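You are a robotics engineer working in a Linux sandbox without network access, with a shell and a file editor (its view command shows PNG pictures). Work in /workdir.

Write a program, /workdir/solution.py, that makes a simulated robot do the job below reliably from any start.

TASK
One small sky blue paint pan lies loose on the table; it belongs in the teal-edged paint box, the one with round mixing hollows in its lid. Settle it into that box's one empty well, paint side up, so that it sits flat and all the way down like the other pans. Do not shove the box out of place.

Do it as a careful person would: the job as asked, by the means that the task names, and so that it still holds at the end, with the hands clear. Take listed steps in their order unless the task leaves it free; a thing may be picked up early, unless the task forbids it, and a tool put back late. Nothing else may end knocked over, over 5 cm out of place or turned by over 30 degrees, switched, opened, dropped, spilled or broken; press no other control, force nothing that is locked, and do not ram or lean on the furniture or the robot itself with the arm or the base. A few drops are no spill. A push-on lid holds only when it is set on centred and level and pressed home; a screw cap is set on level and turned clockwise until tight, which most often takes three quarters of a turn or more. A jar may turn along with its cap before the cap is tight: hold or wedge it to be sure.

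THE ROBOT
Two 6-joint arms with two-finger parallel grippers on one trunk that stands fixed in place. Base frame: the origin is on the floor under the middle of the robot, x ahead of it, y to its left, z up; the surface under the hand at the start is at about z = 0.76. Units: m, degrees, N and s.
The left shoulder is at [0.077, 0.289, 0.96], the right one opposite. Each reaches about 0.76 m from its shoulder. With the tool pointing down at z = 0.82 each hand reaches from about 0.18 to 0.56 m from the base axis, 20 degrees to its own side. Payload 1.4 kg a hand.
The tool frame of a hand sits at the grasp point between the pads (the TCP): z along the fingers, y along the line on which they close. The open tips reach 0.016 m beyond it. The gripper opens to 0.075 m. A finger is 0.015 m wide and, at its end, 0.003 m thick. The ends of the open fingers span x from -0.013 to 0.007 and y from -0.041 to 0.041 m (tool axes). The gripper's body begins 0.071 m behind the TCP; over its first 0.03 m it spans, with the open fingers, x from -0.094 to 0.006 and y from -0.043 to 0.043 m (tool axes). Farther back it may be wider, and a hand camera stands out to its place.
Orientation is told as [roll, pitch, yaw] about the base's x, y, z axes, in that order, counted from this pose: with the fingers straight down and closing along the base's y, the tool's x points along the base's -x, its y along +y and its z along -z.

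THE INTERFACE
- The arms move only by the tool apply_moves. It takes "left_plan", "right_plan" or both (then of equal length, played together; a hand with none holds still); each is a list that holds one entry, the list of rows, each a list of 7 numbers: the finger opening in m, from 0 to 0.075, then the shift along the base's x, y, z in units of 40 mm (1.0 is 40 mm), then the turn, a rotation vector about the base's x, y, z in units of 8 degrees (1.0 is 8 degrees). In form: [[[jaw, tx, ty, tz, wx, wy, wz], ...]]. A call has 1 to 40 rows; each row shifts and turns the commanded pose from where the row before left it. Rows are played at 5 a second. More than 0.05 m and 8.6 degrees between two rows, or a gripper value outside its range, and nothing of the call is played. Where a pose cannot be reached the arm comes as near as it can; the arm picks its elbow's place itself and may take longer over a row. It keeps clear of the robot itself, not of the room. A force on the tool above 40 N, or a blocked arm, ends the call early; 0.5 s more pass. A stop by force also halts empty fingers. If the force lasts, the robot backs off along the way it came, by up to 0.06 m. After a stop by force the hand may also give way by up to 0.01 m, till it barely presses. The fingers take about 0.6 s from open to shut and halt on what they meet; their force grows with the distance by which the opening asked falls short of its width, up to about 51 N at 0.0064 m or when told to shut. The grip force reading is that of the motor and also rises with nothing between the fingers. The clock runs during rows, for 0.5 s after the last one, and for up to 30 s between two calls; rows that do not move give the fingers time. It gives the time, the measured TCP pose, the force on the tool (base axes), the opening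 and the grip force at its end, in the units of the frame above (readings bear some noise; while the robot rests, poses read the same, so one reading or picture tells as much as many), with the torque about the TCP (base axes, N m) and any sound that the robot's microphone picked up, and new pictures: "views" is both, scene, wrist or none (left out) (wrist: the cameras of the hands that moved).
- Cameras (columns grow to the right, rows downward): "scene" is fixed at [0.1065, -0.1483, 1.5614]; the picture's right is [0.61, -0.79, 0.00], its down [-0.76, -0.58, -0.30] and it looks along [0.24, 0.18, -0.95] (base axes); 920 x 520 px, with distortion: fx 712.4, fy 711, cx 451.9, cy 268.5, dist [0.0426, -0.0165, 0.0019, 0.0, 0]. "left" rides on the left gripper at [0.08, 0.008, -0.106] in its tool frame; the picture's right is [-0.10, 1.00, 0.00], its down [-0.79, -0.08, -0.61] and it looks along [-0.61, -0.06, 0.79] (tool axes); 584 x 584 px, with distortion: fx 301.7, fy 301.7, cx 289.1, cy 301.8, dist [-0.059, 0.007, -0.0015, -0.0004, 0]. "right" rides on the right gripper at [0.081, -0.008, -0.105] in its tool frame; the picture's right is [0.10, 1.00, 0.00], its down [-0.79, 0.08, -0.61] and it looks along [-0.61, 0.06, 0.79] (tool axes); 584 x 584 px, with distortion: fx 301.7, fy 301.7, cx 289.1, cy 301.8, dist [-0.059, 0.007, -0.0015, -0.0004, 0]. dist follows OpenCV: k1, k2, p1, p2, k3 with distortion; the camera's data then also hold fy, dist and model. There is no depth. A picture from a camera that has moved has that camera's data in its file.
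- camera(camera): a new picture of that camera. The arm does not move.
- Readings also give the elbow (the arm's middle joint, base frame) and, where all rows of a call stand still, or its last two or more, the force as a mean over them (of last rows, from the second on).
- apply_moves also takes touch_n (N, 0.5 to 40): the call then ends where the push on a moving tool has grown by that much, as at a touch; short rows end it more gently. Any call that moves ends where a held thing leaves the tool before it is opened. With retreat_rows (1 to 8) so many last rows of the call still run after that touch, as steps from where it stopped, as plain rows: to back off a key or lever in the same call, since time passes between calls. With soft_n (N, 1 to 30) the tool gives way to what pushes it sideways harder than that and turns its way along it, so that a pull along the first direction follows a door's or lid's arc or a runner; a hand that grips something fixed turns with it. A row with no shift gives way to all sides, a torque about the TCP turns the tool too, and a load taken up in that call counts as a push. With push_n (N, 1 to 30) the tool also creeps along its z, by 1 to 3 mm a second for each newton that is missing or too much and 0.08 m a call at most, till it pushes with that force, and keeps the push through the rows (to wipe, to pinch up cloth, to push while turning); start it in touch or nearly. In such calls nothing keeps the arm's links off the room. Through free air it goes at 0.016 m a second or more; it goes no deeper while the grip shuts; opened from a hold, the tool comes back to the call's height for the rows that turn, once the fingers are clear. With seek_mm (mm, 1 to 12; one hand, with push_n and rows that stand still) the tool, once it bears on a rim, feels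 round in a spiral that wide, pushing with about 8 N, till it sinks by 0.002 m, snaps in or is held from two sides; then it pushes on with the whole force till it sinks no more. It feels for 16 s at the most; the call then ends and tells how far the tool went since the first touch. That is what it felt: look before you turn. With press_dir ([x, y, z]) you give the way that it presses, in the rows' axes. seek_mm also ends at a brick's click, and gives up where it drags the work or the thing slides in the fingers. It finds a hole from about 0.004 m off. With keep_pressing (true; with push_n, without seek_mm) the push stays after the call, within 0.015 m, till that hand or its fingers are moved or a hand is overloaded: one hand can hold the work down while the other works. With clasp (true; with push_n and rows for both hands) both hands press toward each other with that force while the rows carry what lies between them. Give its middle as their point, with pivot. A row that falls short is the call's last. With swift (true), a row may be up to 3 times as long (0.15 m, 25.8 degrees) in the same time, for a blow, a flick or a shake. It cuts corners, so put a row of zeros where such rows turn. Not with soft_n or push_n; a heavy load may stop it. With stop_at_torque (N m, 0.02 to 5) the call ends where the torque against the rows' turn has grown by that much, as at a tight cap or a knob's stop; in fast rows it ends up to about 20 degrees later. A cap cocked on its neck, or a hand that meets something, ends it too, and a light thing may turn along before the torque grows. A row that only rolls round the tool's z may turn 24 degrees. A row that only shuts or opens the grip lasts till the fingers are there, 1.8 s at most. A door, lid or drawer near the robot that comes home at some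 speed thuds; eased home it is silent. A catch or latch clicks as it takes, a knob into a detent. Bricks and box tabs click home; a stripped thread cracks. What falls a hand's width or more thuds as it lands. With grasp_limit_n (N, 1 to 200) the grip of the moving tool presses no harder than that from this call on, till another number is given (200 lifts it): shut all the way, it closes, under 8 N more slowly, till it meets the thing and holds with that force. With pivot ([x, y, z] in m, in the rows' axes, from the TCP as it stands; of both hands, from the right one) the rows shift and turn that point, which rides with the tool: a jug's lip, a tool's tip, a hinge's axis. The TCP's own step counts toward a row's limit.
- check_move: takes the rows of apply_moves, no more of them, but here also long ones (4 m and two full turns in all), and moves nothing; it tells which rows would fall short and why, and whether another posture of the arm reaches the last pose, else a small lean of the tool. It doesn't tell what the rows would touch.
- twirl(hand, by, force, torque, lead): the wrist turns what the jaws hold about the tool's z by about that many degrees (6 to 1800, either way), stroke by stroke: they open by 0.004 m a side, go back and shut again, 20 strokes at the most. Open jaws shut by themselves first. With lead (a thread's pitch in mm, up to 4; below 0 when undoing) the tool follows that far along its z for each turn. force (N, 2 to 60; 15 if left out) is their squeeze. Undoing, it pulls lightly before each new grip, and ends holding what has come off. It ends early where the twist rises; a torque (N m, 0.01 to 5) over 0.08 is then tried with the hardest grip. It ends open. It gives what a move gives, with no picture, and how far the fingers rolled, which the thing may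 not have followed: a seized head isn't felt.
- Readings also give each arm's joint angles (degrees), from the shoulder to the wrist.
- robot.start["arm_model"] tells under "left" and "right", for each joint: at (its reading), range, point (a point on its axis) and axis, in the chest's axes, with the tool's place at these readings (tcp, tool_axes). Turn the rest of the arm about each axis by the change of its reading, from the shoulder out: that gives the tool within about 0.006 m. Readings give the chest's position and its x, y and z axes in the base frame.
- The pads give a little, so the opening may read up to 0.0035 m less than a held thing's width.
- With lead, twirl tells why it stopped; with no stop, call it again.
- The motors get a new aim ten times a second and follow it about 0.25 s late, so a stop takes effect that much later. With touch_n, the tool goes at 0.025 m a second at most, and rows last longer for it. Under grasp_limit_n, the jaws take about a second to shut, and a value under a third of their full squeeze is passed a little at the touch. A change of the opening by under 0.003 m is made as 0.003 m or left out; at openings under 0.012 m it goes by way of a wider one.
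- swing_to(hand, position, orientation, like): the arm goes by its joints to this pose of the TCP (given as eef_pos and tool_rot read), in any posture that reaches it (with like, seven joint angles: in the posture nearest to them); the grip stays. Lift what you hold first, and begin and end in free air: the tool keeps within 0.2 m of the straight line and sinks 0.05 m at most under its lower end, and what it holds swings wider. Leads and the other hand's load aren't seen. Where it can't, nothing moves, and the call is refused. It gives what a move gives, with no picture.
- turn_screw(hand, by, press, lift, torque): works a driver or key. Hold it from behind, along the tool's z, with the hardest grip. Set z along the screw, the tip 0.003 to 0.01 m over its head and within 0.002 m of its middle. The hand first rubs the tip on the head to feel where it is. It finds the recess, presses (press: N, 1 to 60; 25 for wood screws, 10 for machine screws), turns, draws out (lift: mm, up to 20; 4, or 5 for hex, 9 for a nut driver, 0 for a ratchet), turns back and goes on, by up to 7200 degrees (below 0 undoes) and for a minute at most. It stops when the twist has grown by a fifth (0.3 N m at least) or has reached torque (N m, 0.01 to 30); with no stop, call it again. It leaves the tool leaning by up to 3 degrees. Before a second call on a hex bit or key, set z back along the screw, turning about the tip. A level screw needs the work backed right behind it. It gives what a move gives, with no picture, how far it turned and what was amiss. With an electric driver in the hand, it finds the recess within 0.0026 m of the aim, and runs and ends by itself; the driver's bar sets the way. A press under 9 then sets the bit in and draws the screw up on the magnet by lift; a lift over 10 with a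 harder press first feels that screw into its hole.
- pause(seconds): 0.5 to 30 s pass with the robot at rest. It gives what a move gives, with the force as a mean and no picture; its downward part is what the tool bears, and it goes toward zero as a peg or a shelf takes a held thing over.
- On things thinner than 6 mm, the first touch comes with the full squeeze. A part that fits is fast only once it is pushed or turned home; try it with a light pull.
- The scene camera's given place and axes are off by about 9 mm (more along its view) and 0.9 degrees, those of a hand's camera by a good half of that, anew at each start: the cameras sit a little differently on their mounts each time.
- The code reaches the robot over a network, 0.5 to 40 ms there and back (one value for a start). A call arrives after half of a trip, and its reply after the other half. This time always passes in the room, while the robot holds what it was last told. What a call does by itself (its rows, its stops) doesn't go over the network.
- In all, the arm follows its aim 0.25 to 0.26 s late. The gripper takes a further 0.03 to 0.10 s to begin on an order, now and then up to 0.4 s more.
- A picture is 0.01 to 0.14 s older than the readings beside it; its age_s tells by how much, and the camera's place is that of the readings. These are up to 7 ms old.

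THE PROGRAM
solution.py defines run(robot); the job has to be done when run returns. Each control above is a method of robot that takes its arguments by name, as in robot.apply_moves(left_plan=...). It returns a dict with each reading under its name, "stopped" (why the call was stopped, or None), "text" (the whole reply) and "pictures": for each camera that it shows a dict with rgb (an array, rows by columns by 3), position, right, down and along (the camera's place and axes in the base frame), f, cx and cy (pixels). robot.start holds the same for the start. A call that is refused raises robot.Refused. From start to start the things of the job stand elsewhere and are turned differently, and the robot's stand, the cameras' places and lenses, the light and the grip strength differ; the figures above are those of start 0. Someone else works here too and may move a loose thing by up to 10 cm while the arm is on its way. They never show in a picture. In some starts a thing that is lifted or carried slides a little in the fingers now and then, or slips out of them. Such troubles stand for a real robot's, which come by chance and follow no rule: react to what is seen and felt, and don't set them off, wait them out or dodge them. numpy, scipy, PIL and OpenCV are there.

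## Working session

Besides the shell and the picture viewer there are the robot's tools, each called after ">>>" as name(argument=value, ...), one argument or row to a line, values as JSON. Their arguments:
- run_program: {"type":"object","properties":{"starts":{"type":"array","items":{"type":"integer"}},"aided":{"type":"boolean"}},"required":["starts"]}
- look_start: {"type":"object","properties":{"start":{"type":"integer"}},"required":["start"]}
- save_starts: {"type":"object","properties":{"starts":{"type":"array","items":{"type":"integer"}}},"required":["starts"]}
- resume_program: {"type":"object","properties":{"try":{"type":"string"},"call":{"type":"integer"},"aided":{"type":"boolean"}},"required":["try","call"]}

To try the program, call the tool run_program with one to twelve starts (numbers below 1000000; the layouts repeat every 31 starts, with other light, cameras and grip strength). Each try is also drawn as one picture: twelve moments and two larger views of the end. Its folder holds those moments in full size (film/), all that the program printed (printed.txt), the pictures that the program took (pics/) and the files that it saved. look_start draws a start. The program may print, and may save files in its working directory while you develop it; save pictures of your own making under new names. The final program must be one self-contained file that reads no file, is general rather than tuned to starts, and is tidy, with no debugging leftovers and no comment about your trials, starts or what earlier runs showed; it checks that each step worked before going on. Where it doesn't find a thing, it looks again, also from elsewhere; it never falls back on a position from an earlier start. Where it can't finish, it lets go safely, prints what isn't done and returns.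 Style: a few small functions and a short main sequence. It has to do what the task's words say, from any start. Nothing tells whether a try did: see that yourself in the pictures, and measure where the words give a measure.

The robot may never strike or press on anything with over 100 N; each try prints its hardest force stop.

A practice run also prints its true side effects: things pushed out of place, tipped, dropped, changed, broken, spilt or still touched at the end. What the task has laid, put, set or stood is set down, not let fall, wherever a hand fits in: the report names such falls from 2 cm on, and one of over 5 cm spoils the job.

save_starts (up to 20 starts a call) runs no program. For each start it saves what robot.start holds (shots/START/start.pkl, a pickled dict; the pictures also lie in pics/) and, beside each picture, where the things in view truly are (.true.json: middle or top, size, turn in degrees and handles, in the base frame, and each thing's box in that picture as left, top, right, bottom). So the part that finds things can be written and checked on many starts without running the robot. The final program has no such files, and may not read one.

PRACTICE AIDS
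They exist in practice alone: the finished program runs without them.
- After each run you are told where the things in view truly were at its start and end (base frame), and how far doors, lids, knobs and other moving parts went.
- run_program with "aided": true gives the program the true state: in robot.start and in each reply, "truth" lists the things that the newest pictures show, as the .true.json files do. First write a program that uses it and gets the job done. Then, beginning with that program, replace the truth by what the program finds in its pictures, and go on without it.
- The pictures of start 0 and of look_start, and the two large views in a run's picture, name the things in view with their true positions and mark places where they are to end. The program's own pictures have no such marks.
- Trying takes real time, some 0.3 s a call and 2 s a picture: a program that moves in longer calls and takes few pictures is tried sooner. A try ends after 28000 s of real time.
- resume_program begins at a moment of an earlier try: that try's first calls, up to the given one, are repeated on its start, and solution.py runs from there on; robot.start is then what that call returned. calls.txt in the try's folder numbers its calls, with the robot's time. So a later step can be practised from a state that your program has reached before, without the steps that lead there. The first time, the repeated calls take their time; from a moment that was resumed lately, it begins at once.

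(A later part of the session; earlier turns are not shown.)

>>> run_program(
  starts=[102,104,106,107,109,111,116,118,119,122],
)

```text
start 102: the program ran to its end; ended at 216 s after 90 calls; force stops 0; side effects: none; picture: runs/020_start102/film.png
truly, at the start (base frame, m): used sky blue paint pan middle [0.476, 0.165, 0.764], turned -29.0 degrees; sky blue well of the used paint box top [0.296, -0.049, 0.771], turned -90.0 degrees; used olive paint pan middle [0.275, -0.086, 0.775], turned -90.0 degrees; used umber paint pan middle [0.275, -0.068, 0.775], turned -90.0 degrees; used sepia paint pan middle [0.275, -0.105, 0.775], turned -90.0 degrees; used turquoise paint pan middle [0.296, -0.086, 0.775], turned -90.0 degrees; used sap green paint pan middle [0.275, -0.049, 0.775], turned -90.0 degrees; used indigo paint pan middle [0.296, -0.068, 0.775], turned -90.0 degrees; used mint green paint pan middle [0.296, -0.105, 0.775], turned -90.0 degrees; used slate paint pan middle [0.275, -0.123, 0.775], turned -90.0 degrees; used sienna paint pan middle [0.275, -0.03, 0.775], turned -90.0 degrees; used crimson paint pan middle [0.316, -0.086, 0.775], turned -90.0 degrees; used magenta paint pan middle [0.316, -0.068, 0.775], turned -90.0 degrees; used cobalt paint pan middle [0.296, -0.123, 0.775], turned -90.0 degrees; used brick red paint pan middle [0.316, -0.105, 0.775], turned -90.0 degrees; used teal paint pan middle [0.296, -0.03, 0.775], turned -90.0 degrees
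truly, at the end (base frame, m): used sky blue paint pan middle [0.295, -0.049, 0.775], turned 90.0 degrees; sky blue well of the used paint box top [0.295, -0.049, 0.771], turned -90.0 degrees; used black paint pan middle [0.275, -0.142, 0.775], turned -90.0 degrees; used deep green paint pan middle [0.295, -0.142, 0.775], turned -90.0 degrees; used violet paint pan middle [0.316, -0.142, 0.775], turned -90.0 degrees; eraser middle [0.3, -0.5, 0.766], turned 90.0 degrees; used apricot paint pan middle [0.337, -0.142, 0.775], turned -90.0 degrees; used slate paint pan middle [0.275, -0.123, 0.775], turned -90.0 degrees; used cobalt paint pan middle [0.295, -0.123, 0.775], turned -90.0 degrees; used scarlet paint pan middle [0.316, -0.123, 0.775], turned -90.0 degrees; used coral paint pan middle [0.337, -0.123, 0.775], turned -90.0 degrees; mixing saucer middle [0.475, -0.29, 0.77], turned 90.0 degrees; used sepia paint pan middle [0.275, -0.105, 0.775], turned -90.0 degrees; used mint green paint pan middle [0.295, -0.105, 0.775], turned -90.0 degrees; used brick red paint pan middle [0.316, -0.105, 0.775], turned -90.0 degrees; used ochre paint pan middle [0.337, -0.105, 0.775], turned -90.0 degrees
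truly, parts that move: used paint box lid turns from 0 (shut) to 185 (open) degrees: 183.9 at the start, 183.9 to 183.9 on the way, 183.9 at the end
The pan sits flush in its well.

start 104: the program ran to its end; ended at 371 s after 165 calls; force stops 0; side effects: none; picture: runs/020_start104/film.png
truly, at the start (base frame, m): used sky blue paint pan middle [0.339, 0.156, 0.764], turned 177.0 degrees; sky blue well of the used paint box top [0.296, -0.049, 0.771], turned -90.0 degrees; used umber paint pan middle [0.275, -0.067, 0.775], turned -90.0 degrees; used olive paint pan middle [0.275, -0.086, 0.775], turned -90.0 degrees; used sap green paint pan middle [0.275, -0.049, 0.775], turned -90.0 degrees; used indigo paint pan middle [0.296, -0.067, 0.775], turned -90.0 degrees; used turquoise paint pan middle [0.296, -0.086, 0.775], turned -90.0 degrees; used sepia paint pan middle [0.275, -0.105, 0.775], turned -90.0 degrees; used sienna paint pan middle [0.275, -0.03, 0.775], turned -90.0 degrees; used mint green paint pan middle [0.296, -0.105, 0.775], turned -90.0 degrees; used magenta paint pan middle [0.316, -0.067, 0.775], turned -90.0 degrees; used teal paint pan middle [0.296, -0.03, 0.775], turned -90.0 degrees; used crimson paint pan middle [0.316, -0.086, 0.775], turned -90.0 degrees; used slate paint pan middle [0.275, -0.123, 0.775], turned -90.0 degrees; used vermilion paint pan middle [0.316, -0.049, 0.775], turned -90.0 degrees; used paint box middle [0.3, -0.08, 0.771], turned -90.0 degrees
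truly, at the end (base frame, m): used sky blue paint pan middle [0.294, -0.05, 0.775], turned 90.0 degrees; sky blue well of the used paint box top [0.294, -0.049, 0.771], turned -90.0 degrees; eraser middle [0.3, -0.5, 0.766], turned 90.0 degrees; used black paint pan middle [0.274, -0.142, 0.775], turned -90.0 degrees; used deep green paint pan middle [0.294, -0.142, 0.775], turned -90.0 degrees; used violet paint pan middle [0.315, -0.142, 0.775], turned -90.0 degrees; used apricot paint pan middle [0.336, -0.142, 0.775], turned -90.0 degrees; used slate paint pan middle [0.274, -0.124, 0.775], turned -90.0 degrees; used cobalt paint pan middle [0.294, -0.124, 0.775], turned -90.0 degrees; used scarlet paint pan middle [0.315, -0.123, 0.775], turned -90.0 degrees; mixing saucer middle [0.475, -0.29, 0.77], turned 90.0 degrees; used coral paint pan middle [0.336, -0.123, 0.775], turned -90.0 degrees; used sepia paint pan middle [0.273, -0.105, 0.775], turned -90.0 degrees; used mint green paint pan middle [0.294, -0.105, 0.775], turned -90.0 degrees; used brick red paint pan middle [0.315, -0.105, 0.775], turned -90.0 degrees; used ochre paint pan middle [0.336, -0.105, 0.775], turned -90.0 degrees
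truly, parts that move: used paint box lid turns from 0 (shut) to 185 (open) degrees: 183.9 at the start, 183.9 to 183.9 on the way, 183.9 at the end
The pan sits flush in its well.

start 106: the program ran to its end; ended at 313 s after 131 calls; force stops 0; side effects: none; picture: runs/020_start106/film.png
truly, at the start (base frame, m): used sky blue paint pan middle [0.335, 0.198, 0.764], turned -93.0 degrees; sky blue well of the used paint box top [0.296, -0.099, 0.771], turned -90.0 degrees; used sienna paint pan middle [0.275, -0.08, 0.775], turned -90.0 degrees; used teal paint pan middle [0.296, -0.08, 0.775], turned -90.0 degrees; used sap green paint pan middle [0.275, -0.099, 0.775], turned -90.0 degrees; used rose red paint pan middle [0.316, -0.08, 0.775], turned -90.0 degrees; used vermilion paint pan middle [0.316, -0.099, 0.775], turned -90.0 degrees; used umber paint pan middle [0.275, -0.118, 0.775], turned -90.0 degrees; used sand paint pan middle [0.337, -0.08, 0.775], turned -90.0 degrees; used indigo paint pan middle [0.296, -0.118, 0.775], turned -90.0 degrees; used deep yellow paint pan middle [0.337, -0.099, 0.775], turned -90.0 degrees; used magenta paint pan middle [0.316, -0.118, 0.775], turned -90.0 degrees; used olive paint pan middle [0.275, -0.136, 0.775], turned -90.0 degrees; used turquoise paint pan middle [0.296, -0.136, 0.775], turned -90.0 degrees; used lemon yellow paint pan middle [0.337, -0.118, 0.775], turned -90.0 degrees; used paint box middle [0.3, -0.13, 0.771], turned -90.0 degrees
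truly, at the end (base frame, m): used sky blue paint pan middle [0.295, -0.099, 0.775], turned -90.0 degrees; sky blue well of the used paint box top [0.295, -0.099, 0.771], turned -90.0 degrees; used black paint pan middle [0.275, -0.192, 0.775], turned -90.0 degrees; used deep green paint pan middle [0.295, -0.192, 0.775], turned -90.0 degrees; used violet paint pan middle [0.316, -0.192, 0.775], turned -90.0 degrees; used apricot paint pan middle [0.337, -0.192, 0.775], turned -90.0 degrees; used slate paint pan middle [0.275, -0.174, 0.775], turned -90.0 degrees; used cobalt paint pan middle [0.295, -0.173, 0.775], turned -90.0 degrees; used scarlet paint pan middle [0.316, -0.173, 0.775], turned -90.0 degrees; used coral paint pan middle [0.337, -0.173, 0.775], turned -90.0 degrees; used sepia paint pan middle [0.275, -0.155, 0.775], turned -90.0 degrees; used mint green paint pan middle [0.295, -0.155, 0.775], turned -90.0 degrees; used brick red paint pan middle [0.316, -0.155, 0.775], turned -90.0 degrees; used ochre paint pan middle [0.337, -0.155, 0.775], turned -90.0 degrees; used olive paint pan middle [0.275, -0.136, 0.775], turned -90.0 degrees; used turquoise paint pan middle [0.295, -0.136, 0.775], turned -90.0 degrees
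truly, parts that move: used paint box lid turns from 0 (shut) to 185 (open) degrees: 183.9 at the start, 183.9 to 183.9 on the way, 183.9 at the end
The pan sits flush in its well.

start 107: the program ran to its end; ended at 212 s after 92 calls; force stops 0; side effects: none; picture: runs/020_start107/film.png
truly, at the start (base frame, m): used sky blue paint pan middle [0.503, -0.014, 0.764], turned 78.0 degrees; sky blue well of the used paint box top [0.346, -0.149, 0.771], turned -90.0 degrees; used black paint pan middle [0.325, -0.242, 0.775], turned -90.0 degrees; used slate paint pan middle [0.325, -0.223, 0.775], turned -90.0 degrees; used deep green paint pan middle [0.346, -0.242, 0.775], turned -90.0 degrees; used cobalt paint pan middle [0.346, -0.223, 0.775], turned -90.0 degrees; used sepia paint pan middle [0.325, -0.205, 0.775], turned -90.0 degrees; used mint green paint pan middle [0.346, -0.205, 0.775], turned -90.0 degrees; used olive paint pan middle [0.325, -0.186, 0.775], turned -90.0 degrees; used violet paint pan middle [0.366, -0.242, 0.775], turned -90.0 degrees; used scarlet paint pan middle [0.366, -0.223, 0.775], turned -90.0 degrees; used turquoise paint pan middle [0.346, -0.186, 0.775], turned -90.0 degrees; used brick red paint pan middle [0.366, -0.205, 0.775], turned -90.0 degrees; top sketchbook page middle [0.357, 0.525, 0.773], turned to -0.0 degrees (shut 0.0, open 178.0); used umber paint pan middle [0.325, -0.168, 0.775], turned -90.0 degrees; spiral sketchbook middle [0.357, 0.52, 0.77], turned 90.0 degrees
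truly, at the end (base frame, m): used sky blue paint pan middle [0.346, -0.149, 0.775], turned 92.0 degrees; sky blue well of the used paint box top [0.345, -0.149, 0.771], turned -90.0 degrees; used black paint pan middle [0.325, -0.242, 0.775], turned -90.0 degrees; used deep green paint pan middle [0.345, -0.242, 0.775], turned -90.0 degrees; used slate paint pan middle [0.325, -0.224, 0.775], turned -90.0 degrees; used violet paint pan middle [0.366, -0.242, 0.775], turned -90.0 degrees; used cobalt paint pan middle [0.345, -0.224, 0.775], turned -90.0 degrees; used sepia paint pan middle [0.325, -0.205, 0.775], turned -90.0 degrees; used scarlet paint pan middle [0.366, -0.223, 0.775], turned -90.0 degrees; used apricot paint pan middle [0.387, -0.242, 0.775], turned -90.0 degrees; used mint green paint pan middle [0.345, -0.205, 0.775], turned -90.0 degrees; used olive paint pan middle [0.325, -0.186, 0.775], turned -90.0 degrees; used brick red paint pan middle [0.366, -0.205, 0.775], turned -90.0 degrees; used coral paint pan middle [0.387, -0.223, 0.775], turned -90.0 degrees; used turquoise paint pan middle [0.345, -0.186, 0.775], turned -90.0 degrees; used ochre paint pan middle [0.387, -0.205, 0.775], turned -90.0 degrees
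truly, parts that move: top sketchbook page turns from 0 (shut) to 178 (open) degrees: -0 at the start, -0 to -0 on the way, -0 at the end; used paint box lid turns from 0 (shut) to 185 (open) degrees: 183.9 at the start, 183.9 to 183.9 on the way, 183.9 at the end
The pan sits flush in its well.

start 109: the program ran to its end; ended at 223 s after 100 calls; force stops 0; side effects: none; picture: runs/020_start109/film.png
truly, at the start (base frame, m): used sky blue paint pan middle [0.408, 0.198, 0.764], turned 61.0 degrees; sky blue well of the used paint box top [0.346, -0.049, 0.771], turned -90.0 degrees; used sienna paint pan middle [0.325, -0.03, 0.775], turned -90.0 degrees; used sap green paint pan middle [0.325, -0.049, 0.775], turned -90.0 degrees; used umber paint pan middle [0.325, -0.067, 0.775], turned -90.0 degrees; used olive paint pan middle [0.325, -0.086, 0.775], turned -90.0 degrees; used teal paint pan middle [0.346, -0.03, 0.775], turned -90.0 degrees; used indigo paint pan middle [0.346, -0.067, 0.775], turned -90.0 degrees; used sepia paint pan middle [0.325, -0.105, 0.775], turned -90.0 degrees; used turquoise paint pan middle [0.346, -0.086, 0.775], turned -90.0 degrees; used rose red paint pan middle [0.366, -0.03, 0.775], turned -90.0 degrees; used vermilion paint pan middle [0.366, -0.049, 0.775], turned -90.0 degrees; used magenta paint pan middle [0.366, -0.067, 0.775], turned -90.0 degrees; used mint green paint pan middle [0.346, -0.105, 0.775], turned -90.0 degrees; used paint box middle [0.35, -0.08, 0.771], turned -90.0 degrees; used slate paint pan middle [0.325, -0.123, 0.775], turned -90.0 degrees
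truly, at the end (base frame, m): used sky blue paint pan middle [0.345, -0.05, 0.775], turned 90.0 degrees; sky blue well of the used paint box top [0.345, -0.049, 0.771], turned -90.0 degrees; eraser middle [0.35, -0.5, 0.766], turned 90.0 degrees; used black paint pan middle [0.325, -0.142, 0.775], turned -90.0 degrees; used deep green paint pan middle [0.345, -0.142, 0.775], turned -90.0 degrees; used violet paint pan middle [0.366, -0.142, 0.775], turned -90.0 degrees; used slate paint pan middle [0.325, -0.123, 0.775], turned -90.0 degrees; used cobalt paint pan middle [0.345, -0.123, 0.775], turned -90.0 degrees; used apricot paint pan middle [0.387, -0.142, 0.775], turned -90.0 degrees; used scarlet paint pan middle [0.366, -0.123, 0.775], turned -90.0 degrees; used sepia paint pan middle [0.325, -0.105, 0.775], turned -90.0 degrees; used coral paint pan middle [0.387, -0.123, 0.775], turned -90.0 degrees; used mint green paint pan middle [0.345, -0.105, 0.775], turned -90.0 degrees; used brick red paint pan middle [0.366, -0.105, 0.775], turned -90.0 degrees; used olive paint pan middle [0.325, -0.086, 0.775], turned -90.0 degrees; used ochre paint pan middle [0.387, -0.105, 0.775], turned -90.0 degrees
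truly, parts that move: used paint box lid turns from 0 (shut) to 185 (open) degrees: 183.9 at the start, 183.9 to 183.9 on the way, 183.9 at the end
The pan sits flush in its well.

start 111: the program ran to its end; ended at 224 s after 94 calls; force stops 0; side effects: none; picture: runs/020_start111/film.png
truly, at the start (base frame, m): used sky blue paint pan middle [0.476, 0.145, 0.764], turned -38.0 degrees; sky blue well of the used paint box top [0.296, -0.049, 0.771], turned -90.0 degrees; used umber paint pan middle [0.275, -0.067, 0.775], turned -90.0 degrees; used sap green paint pan middle [0.275, -0.049, 0.775], turned -90.0 degrees; used olive paint pan middle [0.275, -0.086, 0.775], turned -90.0 degrees; used indigo paint pan middle [0.296, -0.067, 0.775], turned -90.0 degrees; used sienna paint pan middle [0.275, -0.03, 0.775], turned -90.0 degrees; used turquoise paint pan middle [0.296, -0.086, 0.775], turned -90.0 degrees; used sepia paint pan middle [0.275, -0.105, 0.775], turned -90.0 degrees; used teal paint pan middle [0.296, -0.03, 0.775], turned -90.0 degrees; used magenta paint pan middle [0.316, -0.067, 0.775], turned -90.0 degrees; used mint green paint pan middle [0.296, -0.105, 0.775], turned -90.0 degrees; used vermilion paint pan middle [0.316, -0.049, 0.775], turned -90.0 degrees; used crimson paint pan middle [0.316, -0.086, 0.775], turned -90.0 degrees; used rose red paint pan middle [0.316, -0.03, 0.775], turned -90.0 degrees; used paint box middle [0.3, -0.08, 0.771], turned -90.0 degrees
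truly, at the end (base frame, m): used sky blue paint pan middle [0.295, -0.049, 0.775], turned -90.0 degrees; sky blue well of the used paint box top [0.295, -0.049, 0.771], turned -90.0 degrees; eraser middle [0.3, -0.5, 0.766], turned 90.0 degrees; used black paint pan middle [0.275, -0.142, 0.775], turned -90.0 degrees; used deep green paint pan middle [0.295, -0.142, 0.775], turned -90.0 degrees; used violet paint pan middle [0.316, -0.142, 0.775], turned -90.0 degrees; used apricot paint pan middle [0.337, -0.142, 0.775], turned -90.0 degrees; used slate paint pan middle [0.274, -0.123, 0.775], turned -90.0 degrees; used cobalt paint pan middle [0.295, -0.123, 0.775], turned -90.0 degrees; used scarlet paint pan middle [0.316, -0.123, 0.775], turned -90.0 degrees; mixing saucer middle [0.475, -0.29, 0.77], turned 90.0 degrees; used coral paint pan middle [0.337, -0.123, 0.775], turned -90.0 degrees; used sepia paint pan middle [0.274, -0.105, 0.775], turned -90.0 degrees; used mint green paint pan middle [0.295, -0.105, 0.775], turned -90.0 degrees; used brick red paint pan middle [0.316, -0.105, 0.775], turned -90.0 degrees; used ochre paint pan middle [0.337, -0.105, 0.775], turned -90.0 degrees
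truly, parts that move: used paint box lid turns from 0 (shut) to 185 (open) degrees: 183.9 at the start, 183.9 to 183.9 on the way, 183.9 at the end
The pan sits flush in its well.

start 116: the program ran to its end; ended at 228 s after 99 calls; force stops 0; side effects: none; picture: runs/020_start116/film.png
truly, at the start (base frame, m): used sky blue paint pan middle [0.473, 0.064, 0.764], turned -49.0 degrees; sky blue well of the used paint box top [0.296, -0.099, 0.771], turned -90.0 degrees; used mint green paint pan middle [0.296, -0.155, 0.775], turned -90.0 degrees; used turquoise paint pan middle [0.296, -0.136, 0.775], turned -90.0 degrees; used brick red paint pan middle [0.316, -0.155, 0.775], turned -90.0 degrees; used crimson paint pan middle [0.316, -0.136, 0.775], turned -90.0 degrees; used cobalt paint pan middle [0.296, -0.173, 0.775], turned -90.0 degrees; used sepia paint pan middle [0.275, -0.155, 0.775], turned -90.0 degrees; used scarlet paint pan middle [0.316, -0.173, 0.775], turned -90.0 degrees; used olive paint pan middle [0.275, -0.136, 0.775], turned -90.0 degrees; used indigo paint pan middle [0.296, -0.118, 0.775], turned -90.0 degrees; used magenta paint pan middle [0.316, -0.118, 0.775], turned -90.0 degrees; used ochre paint pan middle [0.337, -0.155, 0.775], turned -90.0 degrees; used slate paint pan middle [0.275, -0.173, 0.775], turned -90.0 degrees; used orange paint pan middle [0.337, -0.136, 0.775], turned -90.0 degrees; used umber paint pan middle [0.275, -0.118, 0.775], turned -90.0 degrees
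truly, at the end (base frame, m): used sky blue paint pan middle [0.295, -0.099, 0.775], turned -88.0 degrees; sky blue well of the used paint box top [0.295, -0.099, 0.771], turned -90.0 degrees; used black paint pan middle [0.274, -0.192, 0.775], turned -90.0 degrees; used deep green paint pan middle [0.295, -0.192, 0.775], turned -90.0 degrees; used violet paint pan middle [0.316, -0.192, 0.775], turned -90.0 degrees; used apricot paint pan middle [0.337, -0.192, 0.775], turned -90.0 degrees; used slate paint pan middle [0.274, -0.174, 0.775], turned -90.0 degrees; used cobalt paint pan middle [0.295, -0.174, 0.775], turned -90.0 degrees; used scarlet paint pan middle [0.316, -0.174, 0.775], turned -90.0 degrees; used coral paint pan middle [0.336, -0.174, 0.775], turned -90.0 degrees; used sepia paint pan middle [0.274, -0.155, 0.775], turned -90.0 degrees; used mint green paint pan middle [0.295, -0.155, 0.775], turned -90.0 degrees; used brick red paint pan middle [0.316, -0.155, 0.775], turned -90.0 degrees; used ochre paint pan middle [0.336, -0.155, 0.775], turned -90.0 degrees; used olive paint pan middle [0.274, -0.137, 0.775], turned -90.0 degrees; used turquoise paint pan middle [0.295, -0.137, 0.775], turned -90.0 degrees
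truly, parts that move: used paint box lid turns from 0 (shut) to 185 (open) degrees: 183.9 at the start, 183.9 to 183.9 on the way, 183.9 at the end
The pan sits flush in its well.

start 118: the program ran to its end; ended at 221 s after 98 calls; force stops 0; side effects: none; picture: runs/020_start118/film.png
truly, at the start (base frame, m): used sky blue paint pan middle [0.479, 0.116, 0.764], turned -10.0 degrees; sky blue well of the used paint box top [0.296, -0.099, 0.771], turned -90.0 degrees; used magenta paint pan middle [0.316, -0.118, 0.775], turned -90.0 degrees; used vermilion paint pan middle [0.316, -0.099, 0.775], turned -90.0 degrees; used indigo paint pan middle [0.296, -0.118, 0.775], turned -90.0 degrees; used crimson paint pan middle [0.316, -0.136, 0.775], turned -90.0 degrees; used lemon yellow paint pan middle [0.337, -0.118, 0.775], turned -90.0 degrees; used turquoise paint pan middle [0.296, -0.136, 0.775], turned -90.0 degrees; used deep yellow paint pan middle [0.337, -0.099, 0.775], turned -90.0 degrees; used orange paint pan middle [0.337, -0.136, 0.775], turned -90.0 degrees; used rose red paint pan middle [0.316, -0.08, 0.775], turned -90.0 degrees; used umber paint pan middle [0.275, -0.118, 0.775], turned -90.0 degrees; used brick red paint pan middle [0.316, -0.155, 0.775], turned -90.0 degrees; used teal paint pan middle [0.296, -0.08, 0.775], turned -90.0 degrees; used sand paint pan middle [0.337, -0.08, 0.775], turned -90.0 degrees; used sap green paint pan middle [0.275, -0.099, 0.775], turned -90.0 degrees
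truly, at the end (base frame, m): used sky blue paint pan middle [0.295, -0.1, 0.775], turned -90.0 degrees; sky blue well of the used paint box top [0.295, -0.099, 0.771], turned -90.0 degrees; used black paint pan middle [0.275, -0.192, 0.775], turned -90.0 degrees; used deep green paint pan middle [0.295, -0.192, 0.775], turned -90.0 degrees; used violet paint pan middle [0.316, -0.192, 0.775], turned -90.0 degrees; used apricot paint pan middle [0.337, -0.192, 0.775], turned -90.0 degrees; used slate paint pan middle [0.275, -0.174, 0.775], turned -90.0 degrees; used cobalt paint pan middle [0.295, -0.174, 0.775], turned -90.0 degrees; used scarlet paint pan middle [0.316, -0.174, 0.775], turned -90.0 degrees; used coral paint pan middle [0.337, -0.173, 0.775], turned -90.0 degrees; used sepia paint pan middle [0.275, -0.155, 0.775], turned -90.0 degrees; used mint green paint pan middle [0.295, -0.155, 0.775], turned -90.0 degrees; used brick red paint pan middle [0.316, -0.155, 0.775], turned -90.0 degrees; used ochre paint pan middle [0.337, -0.155, 0.775], turned -90.0 degrees; used olive paint pan middle [0.274, -0.136, 0.775], turned -90.0 degrees; used turquoise paint pan middle [0.295, -0.136, 0.775], turned -90.0 degrees
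truly, parts that move: used paint box lid turns from 0 (shut) to 185 (open) degrees: 183.9 at the start, 183.9 to 183.9 on the way, 183.9 at the end
The pan sits flush in its well.

start 119: the program ran to its end; ended at 217 s after 97 calls; force stops 0; side effects: none; picture: runs/020_start119/film.png
truly, at the start (base frame, m): used sky blue paint pan middle [0.321, 0.212, 0.764], turned -10.0 degrees; sky blue well of the used paint box top [0.296, -0.049, 0.771], turned -90.0 degrees; used sienna paint pan middle [0.275, -0.03, 0.775], turned -90.0 degrees; used sap green paint pan middle [0.275, -0.049, 0.775], turned -90.0 degrees; used teal paint pan middle [0.296, -0.03, 0.775], turned -90.0 degrees; used umber paint pan middle [0.275, -0.068, 0.775], turned -90.0 degrees; used indigo paint pan middle [0.296, -0.068, 0.775], turned -90.0 degrees; used rose red paint pan middle [0.316, -0.03, 0.775], turned -90.0 degrees; used vermilion paint pan middle [0.316, -0.049, 0.775], turned -90.0 degrees; used olive paint pan middle [0.275, -0.086, 0.775], turned -90.0 degrees; used turquoise paint pan middle [0.296, -0.086, 0.775], turned -90.0 degrees; used magenta paint pan middle [0.316, -0.068, 0.775], turned -90.0 degrees; used sand paint pan middle [0.337, -0.03, 0.775], turned -90.0 degrees; used sepia paint pan middle [0.275, -0.105, 0.775], turned -90.0 degrees; used deep yellow paint pan middle [0.337, -0.049, 0.775], turned -90.0 degrees; used crimson paint pan middle [0.316, -0.086, 0.775], turned -90.0 degrees
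truly, at the end (base frame, m): used sky blue paint pan middle [0.295, -0.049, 0.775], turned 90.0 degrees; sky blue well of the used paint box top [0.295, -0.049, 0.771], turned -90.0 degrees; eraser middle [0.3, -0.5, 0.766], turned 90.0 degrees; used black paint pan middle [0.275, -0.142, 0.775], turned -90.0 degrees; used deep green paint pan middle [0.295, -0.142, 0.775], turned -90.0 degrees; used violet paint pan middle [0.316, -0.142, 0.775], turned -90.0 degrees; used apricot paint pan middle [0.337, -0.142, 0.775], turned -90.0 degrees; used slate paint pan middle [0.275, -0.124, 0.775], turned -90.0 degrees; used cobalt paint pan middle [0.295, -0.124, 0.775], turned -90.0 degrees; used scarlet paint pan middle [0.316, -0.124, 0.775], turned -90.0 degrees; mixing saucer middle [0.475, -0.29, 0.77], turned 90.0 degrees; used coral paint pan middle [0.337, -0.123, 0.775], turned -90.0 degrees; used sepia paint pan middle [0.275, -0.105, 0.775], turned -90.0 degrees; used mint green paint pan middle [0.295, -0.105, 0.775], turned -90.0 degrees; used brick red paint pan middle [0.316, -0.105, 0.775], turned -90.0 degrees; used ochre paint pan middle [0.337, -0.105, 0.775], turned -90.0 degrees
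truly, parts that move: used paint box lid turns from 0 (shut) to 185 (open) degrees: 183.9 at the start, 183.9 to 183.9 on the way, 183.9 at the end
The pan sits flush in its well.

start 122: the program ran to its end; ended at 220 s after 93 calls; force stops 0; side effects: none; picture: runs/020_start122/film.png
truly, at the start (base frame, m): used sky blue paint pan middle [0.411, 0.15, 0.764], turned -136.0 degrees; sky blue well of the used paint box top [0.296, -0.099, 0.771], turned -90.0 degrees; used sienna paint pan middle [0.275, -0.08, 0.775], turned -90.0 degrees; used sap green paint pan middle [0.275, -0.099, 0.775], turned -90.0 degrees; used teal paint pan middle [0.296, -0.08, 0.775], turned -90.0 degrees; used umber paint pan middle [0.275, -0.117, 0.775], turned -90.0 degrees; used rose red paint pan middle [0.316, -0.08, 0.775], turned -90.0 degrees; used indigo paint pan middle [0.296, -0.117, 0.775], turned -90.0 degrees; used vermilion paint pan middle [0.316, -0.099, 0.775], turned -90.0 degrees; used olive paint pan middle [0.275, -0.136, 0.775], turned -90.0 degrees; used magenta paint pan middle [0.316, -0.117, 0.775], turned -90.0 degrees; used turquoise paint pan middle [0.296, -0.136, 0.775], turned -90.0 degrees; used sand paint pan middle [0.337, -0.08, 0.775], turned -90.0 degrees; used deep yellow paint pan middle [0.337, -0.099, 0.775], turned -90.0 degrees; used crimson paint pan middle [0.316, -0.136, 0.775], turned -90.0 degrees; used sepia paint pan middle [0.275, -0.155, 0.775], turned -90.0 degrees
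truly, at the end (base frame, m): used sky blue paint pan middle [0.295, -0.098, 0.775], turned -90.0 degrees; sky blue well of the used paint box top [0.295, -0.099, 0.771], turned -90.0 degrees; used black paint pan middle [0.275, -0.192, 0.775], turned -90.0 degrees; used deep green paint pan middle [0.295, -0.192, 0.775], turned -90.0 degrees; used violet paint pan middle [0.316, -0.192, 0.775], turned -90.0 degrees; used apricot paint pan middle [0.337, -0.192, 0.775], turned -90.0 degrees; used slate paint pan middle [0.275, -0.173, 0.775], turned -90.0 degrees; used cobalt paint pan middle [0.295, -0.173, 0.775], turned -90.0 degrees; used scarlet paint pan middle [0.316, -0.173, 0.775], turned -90.0 degrees; used coral paint pan middle [0.337, -0.173, 0.775], turned -90.0 degrees; used sepia paint pan middle [0.275, -0.155, 0.775], turned -90.0 degrees; used mint green paint pan middle [0.295, -0.155, 0.775], turned -90.0 degrees; used brick red paint pan middle [0.316, -0.155, 0.775], turned -90.0 degrees; used ochre paint pan middle [0.337, -0.155, 0.775], turned -90.0 degrees; used olive paint pan middle [0.275, -0.136, 0.775], turned -90.0 degrees; used turquoise paint pan middle [0.295, -0.136, 0.775], turned -90.0 degrees
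truly, parts that move: used paint box lid turns from 0 (shut) to 185 (open) degrees: 183.9 at the start, 183.9 to 183.9 on the way, 183.9 at the end
The pan sits flush in its well.
```

```bash
cd /workdir && wc -l src/*.py && cat dev/mk.sh && cat src/a_geo.py src/b_vis.py
```

```text
  115 src/a_geo.py
  247 src/b_vis.py
  176 src/c_arm.py
  352 src/d_job.py
   30 src/z_dev.py
  920 total
cd /workdir; cat src/a_geo.py src/b_vis.py src/c_arm.py src/d_job.py $1 src/z_dev.py > solution.py
"""Settle the loose sky blue paint pan into the empty well of the teal-edged paint box.

The arms' readings are too coarse for a well with under a millimetre of play, so the box is the
ruler: its grid of wells gives the true pose of a hand camera, and its white lid shows where the
fingertips are in that camera. The pan is first laid square beside the box, then taken by its
upper half, lowered into the well and checked.

Poses are 4 x 4 matrices. The frame of a hand lies between the ends of its fingers, with z toward
the wrist and the camera on the -x side. The frames of the box and of the pan lie in the middle of
the grid of wells and of the paint, with z up and x along a pan's long side.
"""
from itertools import chain, product

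import cv2
import numpy as np
from numpy.linalg import inv, norm
from scipy.spatial.transform import Rotation

MM = 0.001
TABLE_Z = 0.76
CLEAR = 70 * MM
WORK_AREA = np.array([[0.1, -0.6], [0.8, 0.6]])

PAN = np.array([16.55, 14.9, 8.0]) * MM
EDGES = np.array([[1, 0], [0, 1], [-1, 0], [0, -1]])
ALONG = np.linspace(-4, 4, 7) * MM
GAMMA = 2.2
PAINT_SIDE, PAINT_BEVEL = 2.6 * MM, 0.5 * MM
TRAY_HEIGHT = 19.5 * MM
WELL = np.array([18.3, 16.6]) * MM
WELLS = np.array([[(i - 1.5) * 20.66, (j - 3) * 18.6, 0] for i in range(4) for j in range(7)]) * MM
SLOT = np.array([13.3, 2.8]) * MM
SLOTS = np.array([[-52.12, 7.99 * j - 49.24, 0.4] for j in range(14)]) * MM
TRAY = np.array([[-64, -75], [55, 87]]) * MM
LID = np.array([[56, -75], [177, 87]]) * MM

BOX = np.array([[*TRAY[0], -0.1], [*LID[1], 0.02]])
SPARE_PLACES = np.array([[-10, 135], [30, 135], [70, 135]]) * MM
STAND = np.array([[-0.3, -0.45, 0], [0.185, 0.45, 0.86]])

FINGER_END = 16 * MM
HULL = np.array([[x, y, 18] for x in (-7, 14) for y in (-19, -12, 12, 19)]
                + [[x, y, 87] for x in (-6, 94) for y in (-43, 43)] + [[-95, 0, 105]]) * MM
TIP_CORNER = np.array([-5.5, 1.7, 1.4]) * MM
SIGHT_SLANT = 32
JOINTS = [0, 1, 3, 4, 5, 6]
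STICTION = np.radians([0.3, 0.8, -0.55, 0.55, 0.35, 0.35])


class Trouble(Exception):
    """A step has not worked."""


# ---------------------------------------------------------------- geometry

def pose(rotation=np.eye(3), place=(0, 0, 0)):
    matrix = np.eye(4)
    matrix[:3, :3], matrix[:3, 3] = rotation, place
    return matrix


def shift(x=0.0, y=0.0, z=0.0):
    return pose(place=(x, y, z))


def turn(axes, degrees):
    return pose(Rotation.from_euler(axes, degrees, degrees=True).as_matrix())


def spin(vector):
    """Rotation matrix of a rotation vector in degrees."""
    return Rotation.from_rotvec(vector, degrees=True).as_matrix()


def spin_of(matrix):
    return Rotation.from_matrix(matrix[:3, :3]).as_rotvec(degrees=True)


def yaw_of(frame):
    return np.degrees(np.arctan2(frame[1, 0], frame[0, 0]))


def tilt_of(frame):
    return np.degrees(np.arccos(np.clip(frame[2, 2], -1, 1)))


def levelled(frame):
    return shift(*frame[:3, 3]) @ turn('z', yaw_of(frame))


def apply(frame, points):
    return np.asarray(points) @ frame[:3, :3].T + frame[:3, 3]


def on_plane(points):
    """Points (x, y) as (x, y, 0)."""
    return np.concatenate([points, np.zeros_like(points[..., :1])], -1)


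def pierce(plane, rays):
    """Where rays from the camera meet a plane (a pose in the camera), in the plane's x and y."""
    eye, ways = inv(plane)[:3, 3], rays @ plane[:3, :3]
    return eye[:2] - eye[2] * ways[..., :2] / ways[..., 2:]



def outside(block, points):
    """How far the nearest point lies outside a block that is given by two corners."""
    return np.maximum(block[0] - points, points - block[1]).max(-1).min()


def slide(thing, camera, rise):
    """Move a thing along the camera's line of sight, so far that it rises by this much."""
    sight = (thing - camera)[:3, 3]
    return shift(*sight * rise / sight[2]) @ thing

# ---------------------------------------------------------------- pictures

class View:
    """A picture with its lens. Planes and things are given as poses in the camera's frame."""

    def __init__(self, picture):
        self.rgb = np.asarray(picture['rgb'], np.float32)
        self.lens = np.array([[picture['f'], 0, picture['cx']],
                              [0, picture.get('fy', picture['f']), picture['cy']], [0, 0, 1.0]])
        self.dist = np.array(picture.get('dist', np.zeros(5)), float)
        axes = np.column_stack([picture['right'], picture['down'], picture['along']])
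        self.pose = pose(Rotation.from_matrix(axes).as_matrix(), picture['position'])
        self.box = None

    def project(self, points):
        ahead = np.maximum(points[..., 2], 1e-4)
        x, y = (np.clip(points[..., k] / ahead, -1.5, 1.5) for k in (0, 1))
        k1, k2, p1, p2, k3 = self.dist
        r = x * x + y * y
        gain = 1 + r * (k1 + r * (k2 + r * k3))
        u = x * gain + 2 * p1 * x * y + p2 * (r + 2 * x * x)
        v = y * gain + p1 * (r + 2 * y * y) + 2 * p2 * x * y
        return np.stack([u, v], -1) * self.lens.diagonal()[:2] + self.lens[:2, 2]

    def colours(self, plane, grid):
        pixels = self.project(apply(plane, on_plane(grid))).astype(np.float32)
        return cv2.remap(self.rgb, pixels, None, cv2.INTER_CUBIC).clip(0, 255)

    def flat(self, plane, low, high, step):
        """A part of a plane as seen from straight above, rows along its x."""
        axes = [np.arange(a, b, step) for a, b in zip(low, high)]
        return self.colours(plane, np.stack(np.meshgrid(*axes, indexing='ij'), -1))

    def place(self, model, rays):
        """The pose that puts points of a model on their rays."""
        pixels = self.project(rays)
        _, r, t = cv2.solvePnP(model, pixels, self.lens, self.dist, flags=cv2.SOLVEPNP_SQPNP)
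        r, t = cv2.solvePnPRefineLM(model, pixels, self.lens, self.dist, r, t)
        return pose(cv2.Rodrigues(r)[0], t.ravel())


def summit(values, near):
    """Place of the peak beside an index, to a fraction of a step."""
    i = near - 3 + values[near - 3:near + 4].argmax()
    a, b, c = values[i - 1:i + 2]
    return i + np.clip(0.5 * (a - c) / min(a - 2 * b + c, -1e-9), -1, 1)


def find_marks(view, box, reach):
    """Wells and teal slots within reach of where the box would have them: rows of (due, seen)."""
    step, low = 0.25 * MM, TRAY[0] - 12 * MM
    white = view.flat(box, low, TRAY[1] + 12 * MM, step).min(2)
    slope_x, slope_y = np.gradient(cv2.GaussianBlur(white, (0, 0), 1.0 if reach < 3 * MM else 2.5))
    marks = []
    for places, size, span in ((WELLS, WELL, reach), (SLOTS, SLOT, min(reach, 3.5 * MM))):
        a, b = np.round((size - 0.3 * MM) / 2 / step).astype(int)
        ex, ey = cv2.blur(slope_x, (int(1.2 * b) | 1, 1)), cv2.blur(slope_y, (1, int(1.2 * a) | 1))
        sides = np.stack([-np.roll(ex, a, 0), np.roll(ex, -a, 0), -np.roll(ey, b, 1), np.roll(ey, -b, 1)])
        score, n = np.maximum(sides, 0).prod(0), int(span / step)
        for due in places:
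            i, j = np.round((due[:2] - low) / step).astype(int) - n
            patch = score[i:i + 2 * n + 1, j:j + 2 * n + 1]
            i, j = np.add((i, j), np.unravel_index(patch.argmax(), patch.shape))
            if sides[:, i, j].min() > 1.5:
                x = (summit(sides[0, :, j], i) + summit(sides[1, :, j], i)) / 2
                y = (summit(sides[2, i], j) + summit(sides[3, i], j)) / 2
                marks.append([due, on_plane(low + step * np.array([x, y]))])
    return np.reshape(marks, (-1, 2, 3))


def fit_box(view, box, reaches=(7, 4, 1.5, 1.5)):
    """Refine a pose of the box. Gives it with the number of marks that agree, 0 if it is no fit."""
    for reach in reaches:
        marks = find_marks(view, box, reach * MM)
        if len(marks) >= 12:
            _, agree = cv2.findHomography(marks[:, 0, :2] / MM, marks[:, 1, :2] / MM, cv2.RANSAC,
                                          1.2 if reach > 3 else 0.5)
            marks = marks[agree.ravel() > 0]
        slots = (marks[:, 0, 0] == SLOTS[0, 0]).sum()
        if len(marks) - slots < 10:
            return box, 0
        box = view.place(marks[:, 0].copy(), apply(box, marks[:, 1]))
    close = np.median(norm(marks[:, 0] - marks[:, 1], axis=1)) < 0.4 * MM
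    return box, len(marks) if close and slots >= 6 else 0


def framed_spots(view, level):
    """Middles of the pan-sized patches on a plane that are framed in white."""
    white = cv2.GaussianBlur(view.flat(level, *WORK_AREA, MM).min(2), (0, 0), 0.6)
    frame = cv2.morphologyEx(white, cv2.MORPH_CLOSE, np.ones((29, 29)))
    ridge = cv2.morphologyEx(white, cv2.MORPH_TOPHAT, np.ones((7, 7)))
    inside = (frame > 100) & (white < 0.85 * frame) & (ridge < 0.2 * frame)
    room = cv2.GaussianBlur(cv2.distanceTransform(inside.astype(np.uint8), cv2.DIST_L2, 5), (0, 0), 2)
    return WORK_AREA[0] + MM * np.argwhere((room == cv2.dilate(room, np.ones((15, 15)))) & (room > 4) & (room < 10))


def grow_grid(spots, seed):
    """The spots that form a regular grid with the seed, and their rows and columns in it."""
    far = norm(spots - seed, axis=1)
    near = spots[(far > 13 * MM) & (far < 24 * MM)] - seed
    if len(near) < 3:
        return spots[:0], None
    aside = near @ [-near[0, 1], near[0, 0]]
    k = np.abs(aside).argmax()
    index = (spots - seed) @ np.linalg.pinv([near[0], near[k] * np.sign(aside[k])])
    lifted = np.column_stack([spots, np.ones(len(spots))])
    for radius in (0.035, 0.055, 0.08, 0.14):
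        whole = np.round(index).astype(int)
        good = (np.abs(index - whole).max(1) < 0.22) & (far < radius)
        if good.sum() < 6 or len(np.unique(whole[good], axis=0)) < 0.9 * good.sum():
            return spots[:0], None
        index = lifted @ np.linalg.lstsq(lifted[good], whole[good], rcond=None)[0]
    return spots[good], whole[good]


def box_guesses(view, rays, index):
    """A pose of the box for each way in which a grid of spots can be laid on its wells."""
    for _ in range(4):
        index = index @ [[0, 1], [-1, 0]]
        for offset in np.ndindex(8, 14):
            own = index - index.min(0) + offset - (4, 7)
            fits = ((own >= 0) & (own < (4, 7))).all(1)
            if fits.sum() >= max(10, 0.85 * len(own)):
                yield view.place(WELLS[own[fits] @ [7, 1]], rays[fits])


def search_box(view):
    """Look all over the table for the box that has both the wells and the row of teal slots."""
    level = inv(view.pose) @ shift(z=TABLE_Z + TRAY_HEIGHT)
    spots, fits = framed_spots(view, level), [(None, 0)]
    while len(spots) >= 10:
        grid, index = max((grow_grid(spots, seed) for seed in spots), key=lambda g: len(g[0]))
        if len(grid) < 10:
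            break
        guesses = box_guesses(view, apply(level, on_plane(grid)), index)
        fits += [fit_box(view, guess, (4, 1.5, 1.5)) for guess in guesses]
        spots = spots[norm(spots[:, None] - grid, axis=2).min(1) > 0.03]
    return max(fits, key=lambda fit: fit[1])


def find_empty_well(view):
    """Number of the one well that shows a shaded floor instead of even paint, or None."""
    spreads = [view.flat(view.box, well - 6 * MM, well + 6 * MM, 0.5 * MM).std((0, 1)).mean() for well in WELLS[:, :2]]
    second, best = np.argsort(spreads)[-2:]
    note('spreads', best, spreads[best], second, spreads[second])
    return int(best) if spreads[best] > 1.5 * spreads[second] else None


def find_fingertip(view, near, outward):
    """Ray to the end of a dark finger before a white ground, beside the point where it is due."""
    step, reach = 0.1 * MM, 26 * MM
    plane = near @ turn('y', -SIGHT_SLANT)
    light = view.flat(plane, (-reach, -reach), (reach, reach), step).mean(2)
    x, y = np.mgrid[-40:71, -60:61]
    wedge = (x > 0) & (outward * y < 8 + 0.62 * x) & (outward * y > -8 - 0.2 * x)
    misfit = cv2.matchTemplate(np.float32(light < np.percentile(light, [2, 80]).mean()), np.float32(wedge),
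                               cv2.TM_SQDIFF)
    i, j = np.unravel_index(misfit.argmin(), misfit.shape)
    light = light[i:i + len(x), j:j + x.shape[1]]
    dark = np.uint8(light < (np.median(light[wedge]) + np.median(light[~wedge])) / 2)
    dark = cv2.morphologyEx(dark, cv2.MORPH_OPEN, cv2.getStructuringElement(cv2.MORPH_ELLIPSE, (17, 17)))
    finger = np.argwhere(dark * (np.hypot(x, y) < 30)) + (i, j)
    note('   tip misfit', misfit.min() / wedge.size)
    if misfit.min() > 0.1 * wedge.size or not len(finger):
        return None
    end = finger[:, 0].min()
    return apply(plane, [end * step - reach, finger[finger[:, 0] < end + 12, 1].mean() * step - reach, 0])


def sky_blue(rgb):
    hue, saturation, value = cv2.split(cv2.cvtColor(rgb / 255, cv2.COLOR_RGB2HSV))
    least_hue = np.where(value > 0.93, 176, 194)
    return (hue > least_hue) & (hue < 224) & ((saturation - 0.25) * value > 0.05)


def patches(mask, low, step):
    """Pose and size of each patch that is no larger than the pan, in a mask with its corner at low."""
    mask = cv2.morphologyEx(np.uint8(mask), cv2.MORPH_OPEN, np.ones((5, 5)))
    for outline in cv2.findContours(mask.T.copy(), cv2.RETR_EXTERNAL, cv2.CHAIN_APPROX_NONE)[0]:
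        middle, size, angle = cv2.minAreaRect(outline)
        if 9 * MM < max(size) * step < 27 * MM and cv2.contourArea(outline) > 0.6 * np.prod(size):
            quarters = round(angle / 90)
            yield (shift(*low + step * np.array(middle)) @ turn('z', angle - 90 * quarters),
                   step * np.roll(size, quarters))


def spot_on_tray(view):
    """Pose in the box of sky blue paint on or in the tray, or None. If it slopes, y is the level way."""
    step, low, high = 0.3 * MM, TRAY[0] - 12 * MM, TRAY[1] + 12 * MM
    rgb = cv2.GaussianBlur(view.flat(view.box, low, high, step), (0, 0), 1.5)
    azure = np.diff(rgb / np.percentile(rgb, 85, (0, 1))).min(2)
    found = [patch for patch in patches(azure > 0.18, low, step) if outside(TRAY, patch[0][:2, 3]) < 0]
    if not found:
        return None
    paint, size = max(found, key=lambda patch: patch[1].prod())
    note('seat', (paint[:3, 3] - WELLS[12]) / MM, yaw_of(paint), size / MM)
    return paint if size[1] > PAN[1] - 1.1 * MM else paint @ turn('z', 90)


def edge_gaps(view, pan, reach, plain_ground=True):
    """How far outside its due place the paint ends, at seven points on each of its four edges.

    Only the hue counts before a motley ground, and on the shaded sides that face the camera."""
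    eye, half = inv(pan)[:3, 3], np.abs(EDGES) @ PAN[:2] / 2
    slant = (EDGES @ eye[:2] - half) / eye[2]
    due = half + slant * np.where(slant > 0, PAINT_SIDE, PAINT_BEVEL)
    gaps = np.zeros((4, len(ALONG)))
    for k, (x, y) in enumerate(EDGES):
        grid = np.outer(ALONG, (-y, x))[:, None] + np.outer(due[k] + np.linspace(-reach, reach, 31), (x, y))
        rgb = view.colours(pan, grid)
        blue = (rgb[..., 2:] - rgb[..., :1]).clip(0) / (rgb[..., 2:] + rgb[..., :1] + 30)
        tone = (rgb / 255) ** GAMMA if plain_ground and slant[k] < 0.3 else blue
        inner, outer = tone[:, :4].mean(1, keepdims=True), tone[:, -4:].mean(1, keepdims=True)
        share = ((tone - outer) * (inner - outer)).sum(2) / (((inner - outer) ** 2).sum(2) + 1e-9)
        gaps[k] = np.clip(3 * (share - 0.5), -0.5, 0.5).mean(1) * 31 / 15 * reach
    return gaps


def fit_pan(view, pan):
    """Refine a pose of the pan from the outline of its paint. Gives it with the misfit."""
    for reach in (3, 3, 2, 2):
        gaps = edge_gaps(view, pan, reach * MM)
        gap = np.median(gaps, 1)
        pan = pan @ shift(*gap @ EDGES / 2) @ turn('z', -np.degrees(gaps.mean(0) @ ALONG / (ALONG @ ALONG)))
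        pan[:3, 3] /= 1 + gap.sum() / PAN[:2].sum()
    return pan, np.abs(gaps).mean()


def over_a_tray(view, patch):
    """Whether a patch of paint shows among the pans of a paint box."""
    if view.box is not None and outside(TRAY, pierce(view.box, patch[:3, 3])) < 0:
        return True
    level = inv(view.pose) @ shift(z=TABLE_Z + TRAY_HEIGHT)
    return (norm(framed_spots(view, level) - pierce(level, patch[:3, 3]), axis=1) < 0.03).sum() >= 3


def spot_pan(view, table):
    """Pose of the loose pan in the base frame, or None."""
    level = inv(view.pose) @ shift(z=table + PAN[2])
    step = 0.7 * MM
    blue = patches(sky_blue(view.flat(level, *WORK_AREA, step)), WORK_AREA[0], step)
    loose = [level @ patch for patch, size in blue if size.min() > 9 * MM and not over_a_tray(view, level @ patch)]
    fits = [fit_pan(view, patch @ turn('z', angle)) for patch in loose for angle in (0, 90)]
    pan, misfit = min(fits, key=lambda fit: fit[1], default=(None, np.inf))
    note('   fits', *[f'{(view.pose @ p)[:3, 3] / MM} {m / MM:.2f}' for p, m in fits])
    return levelled(view.pose @ pan) if misfit < 0.45 * MM else None
```

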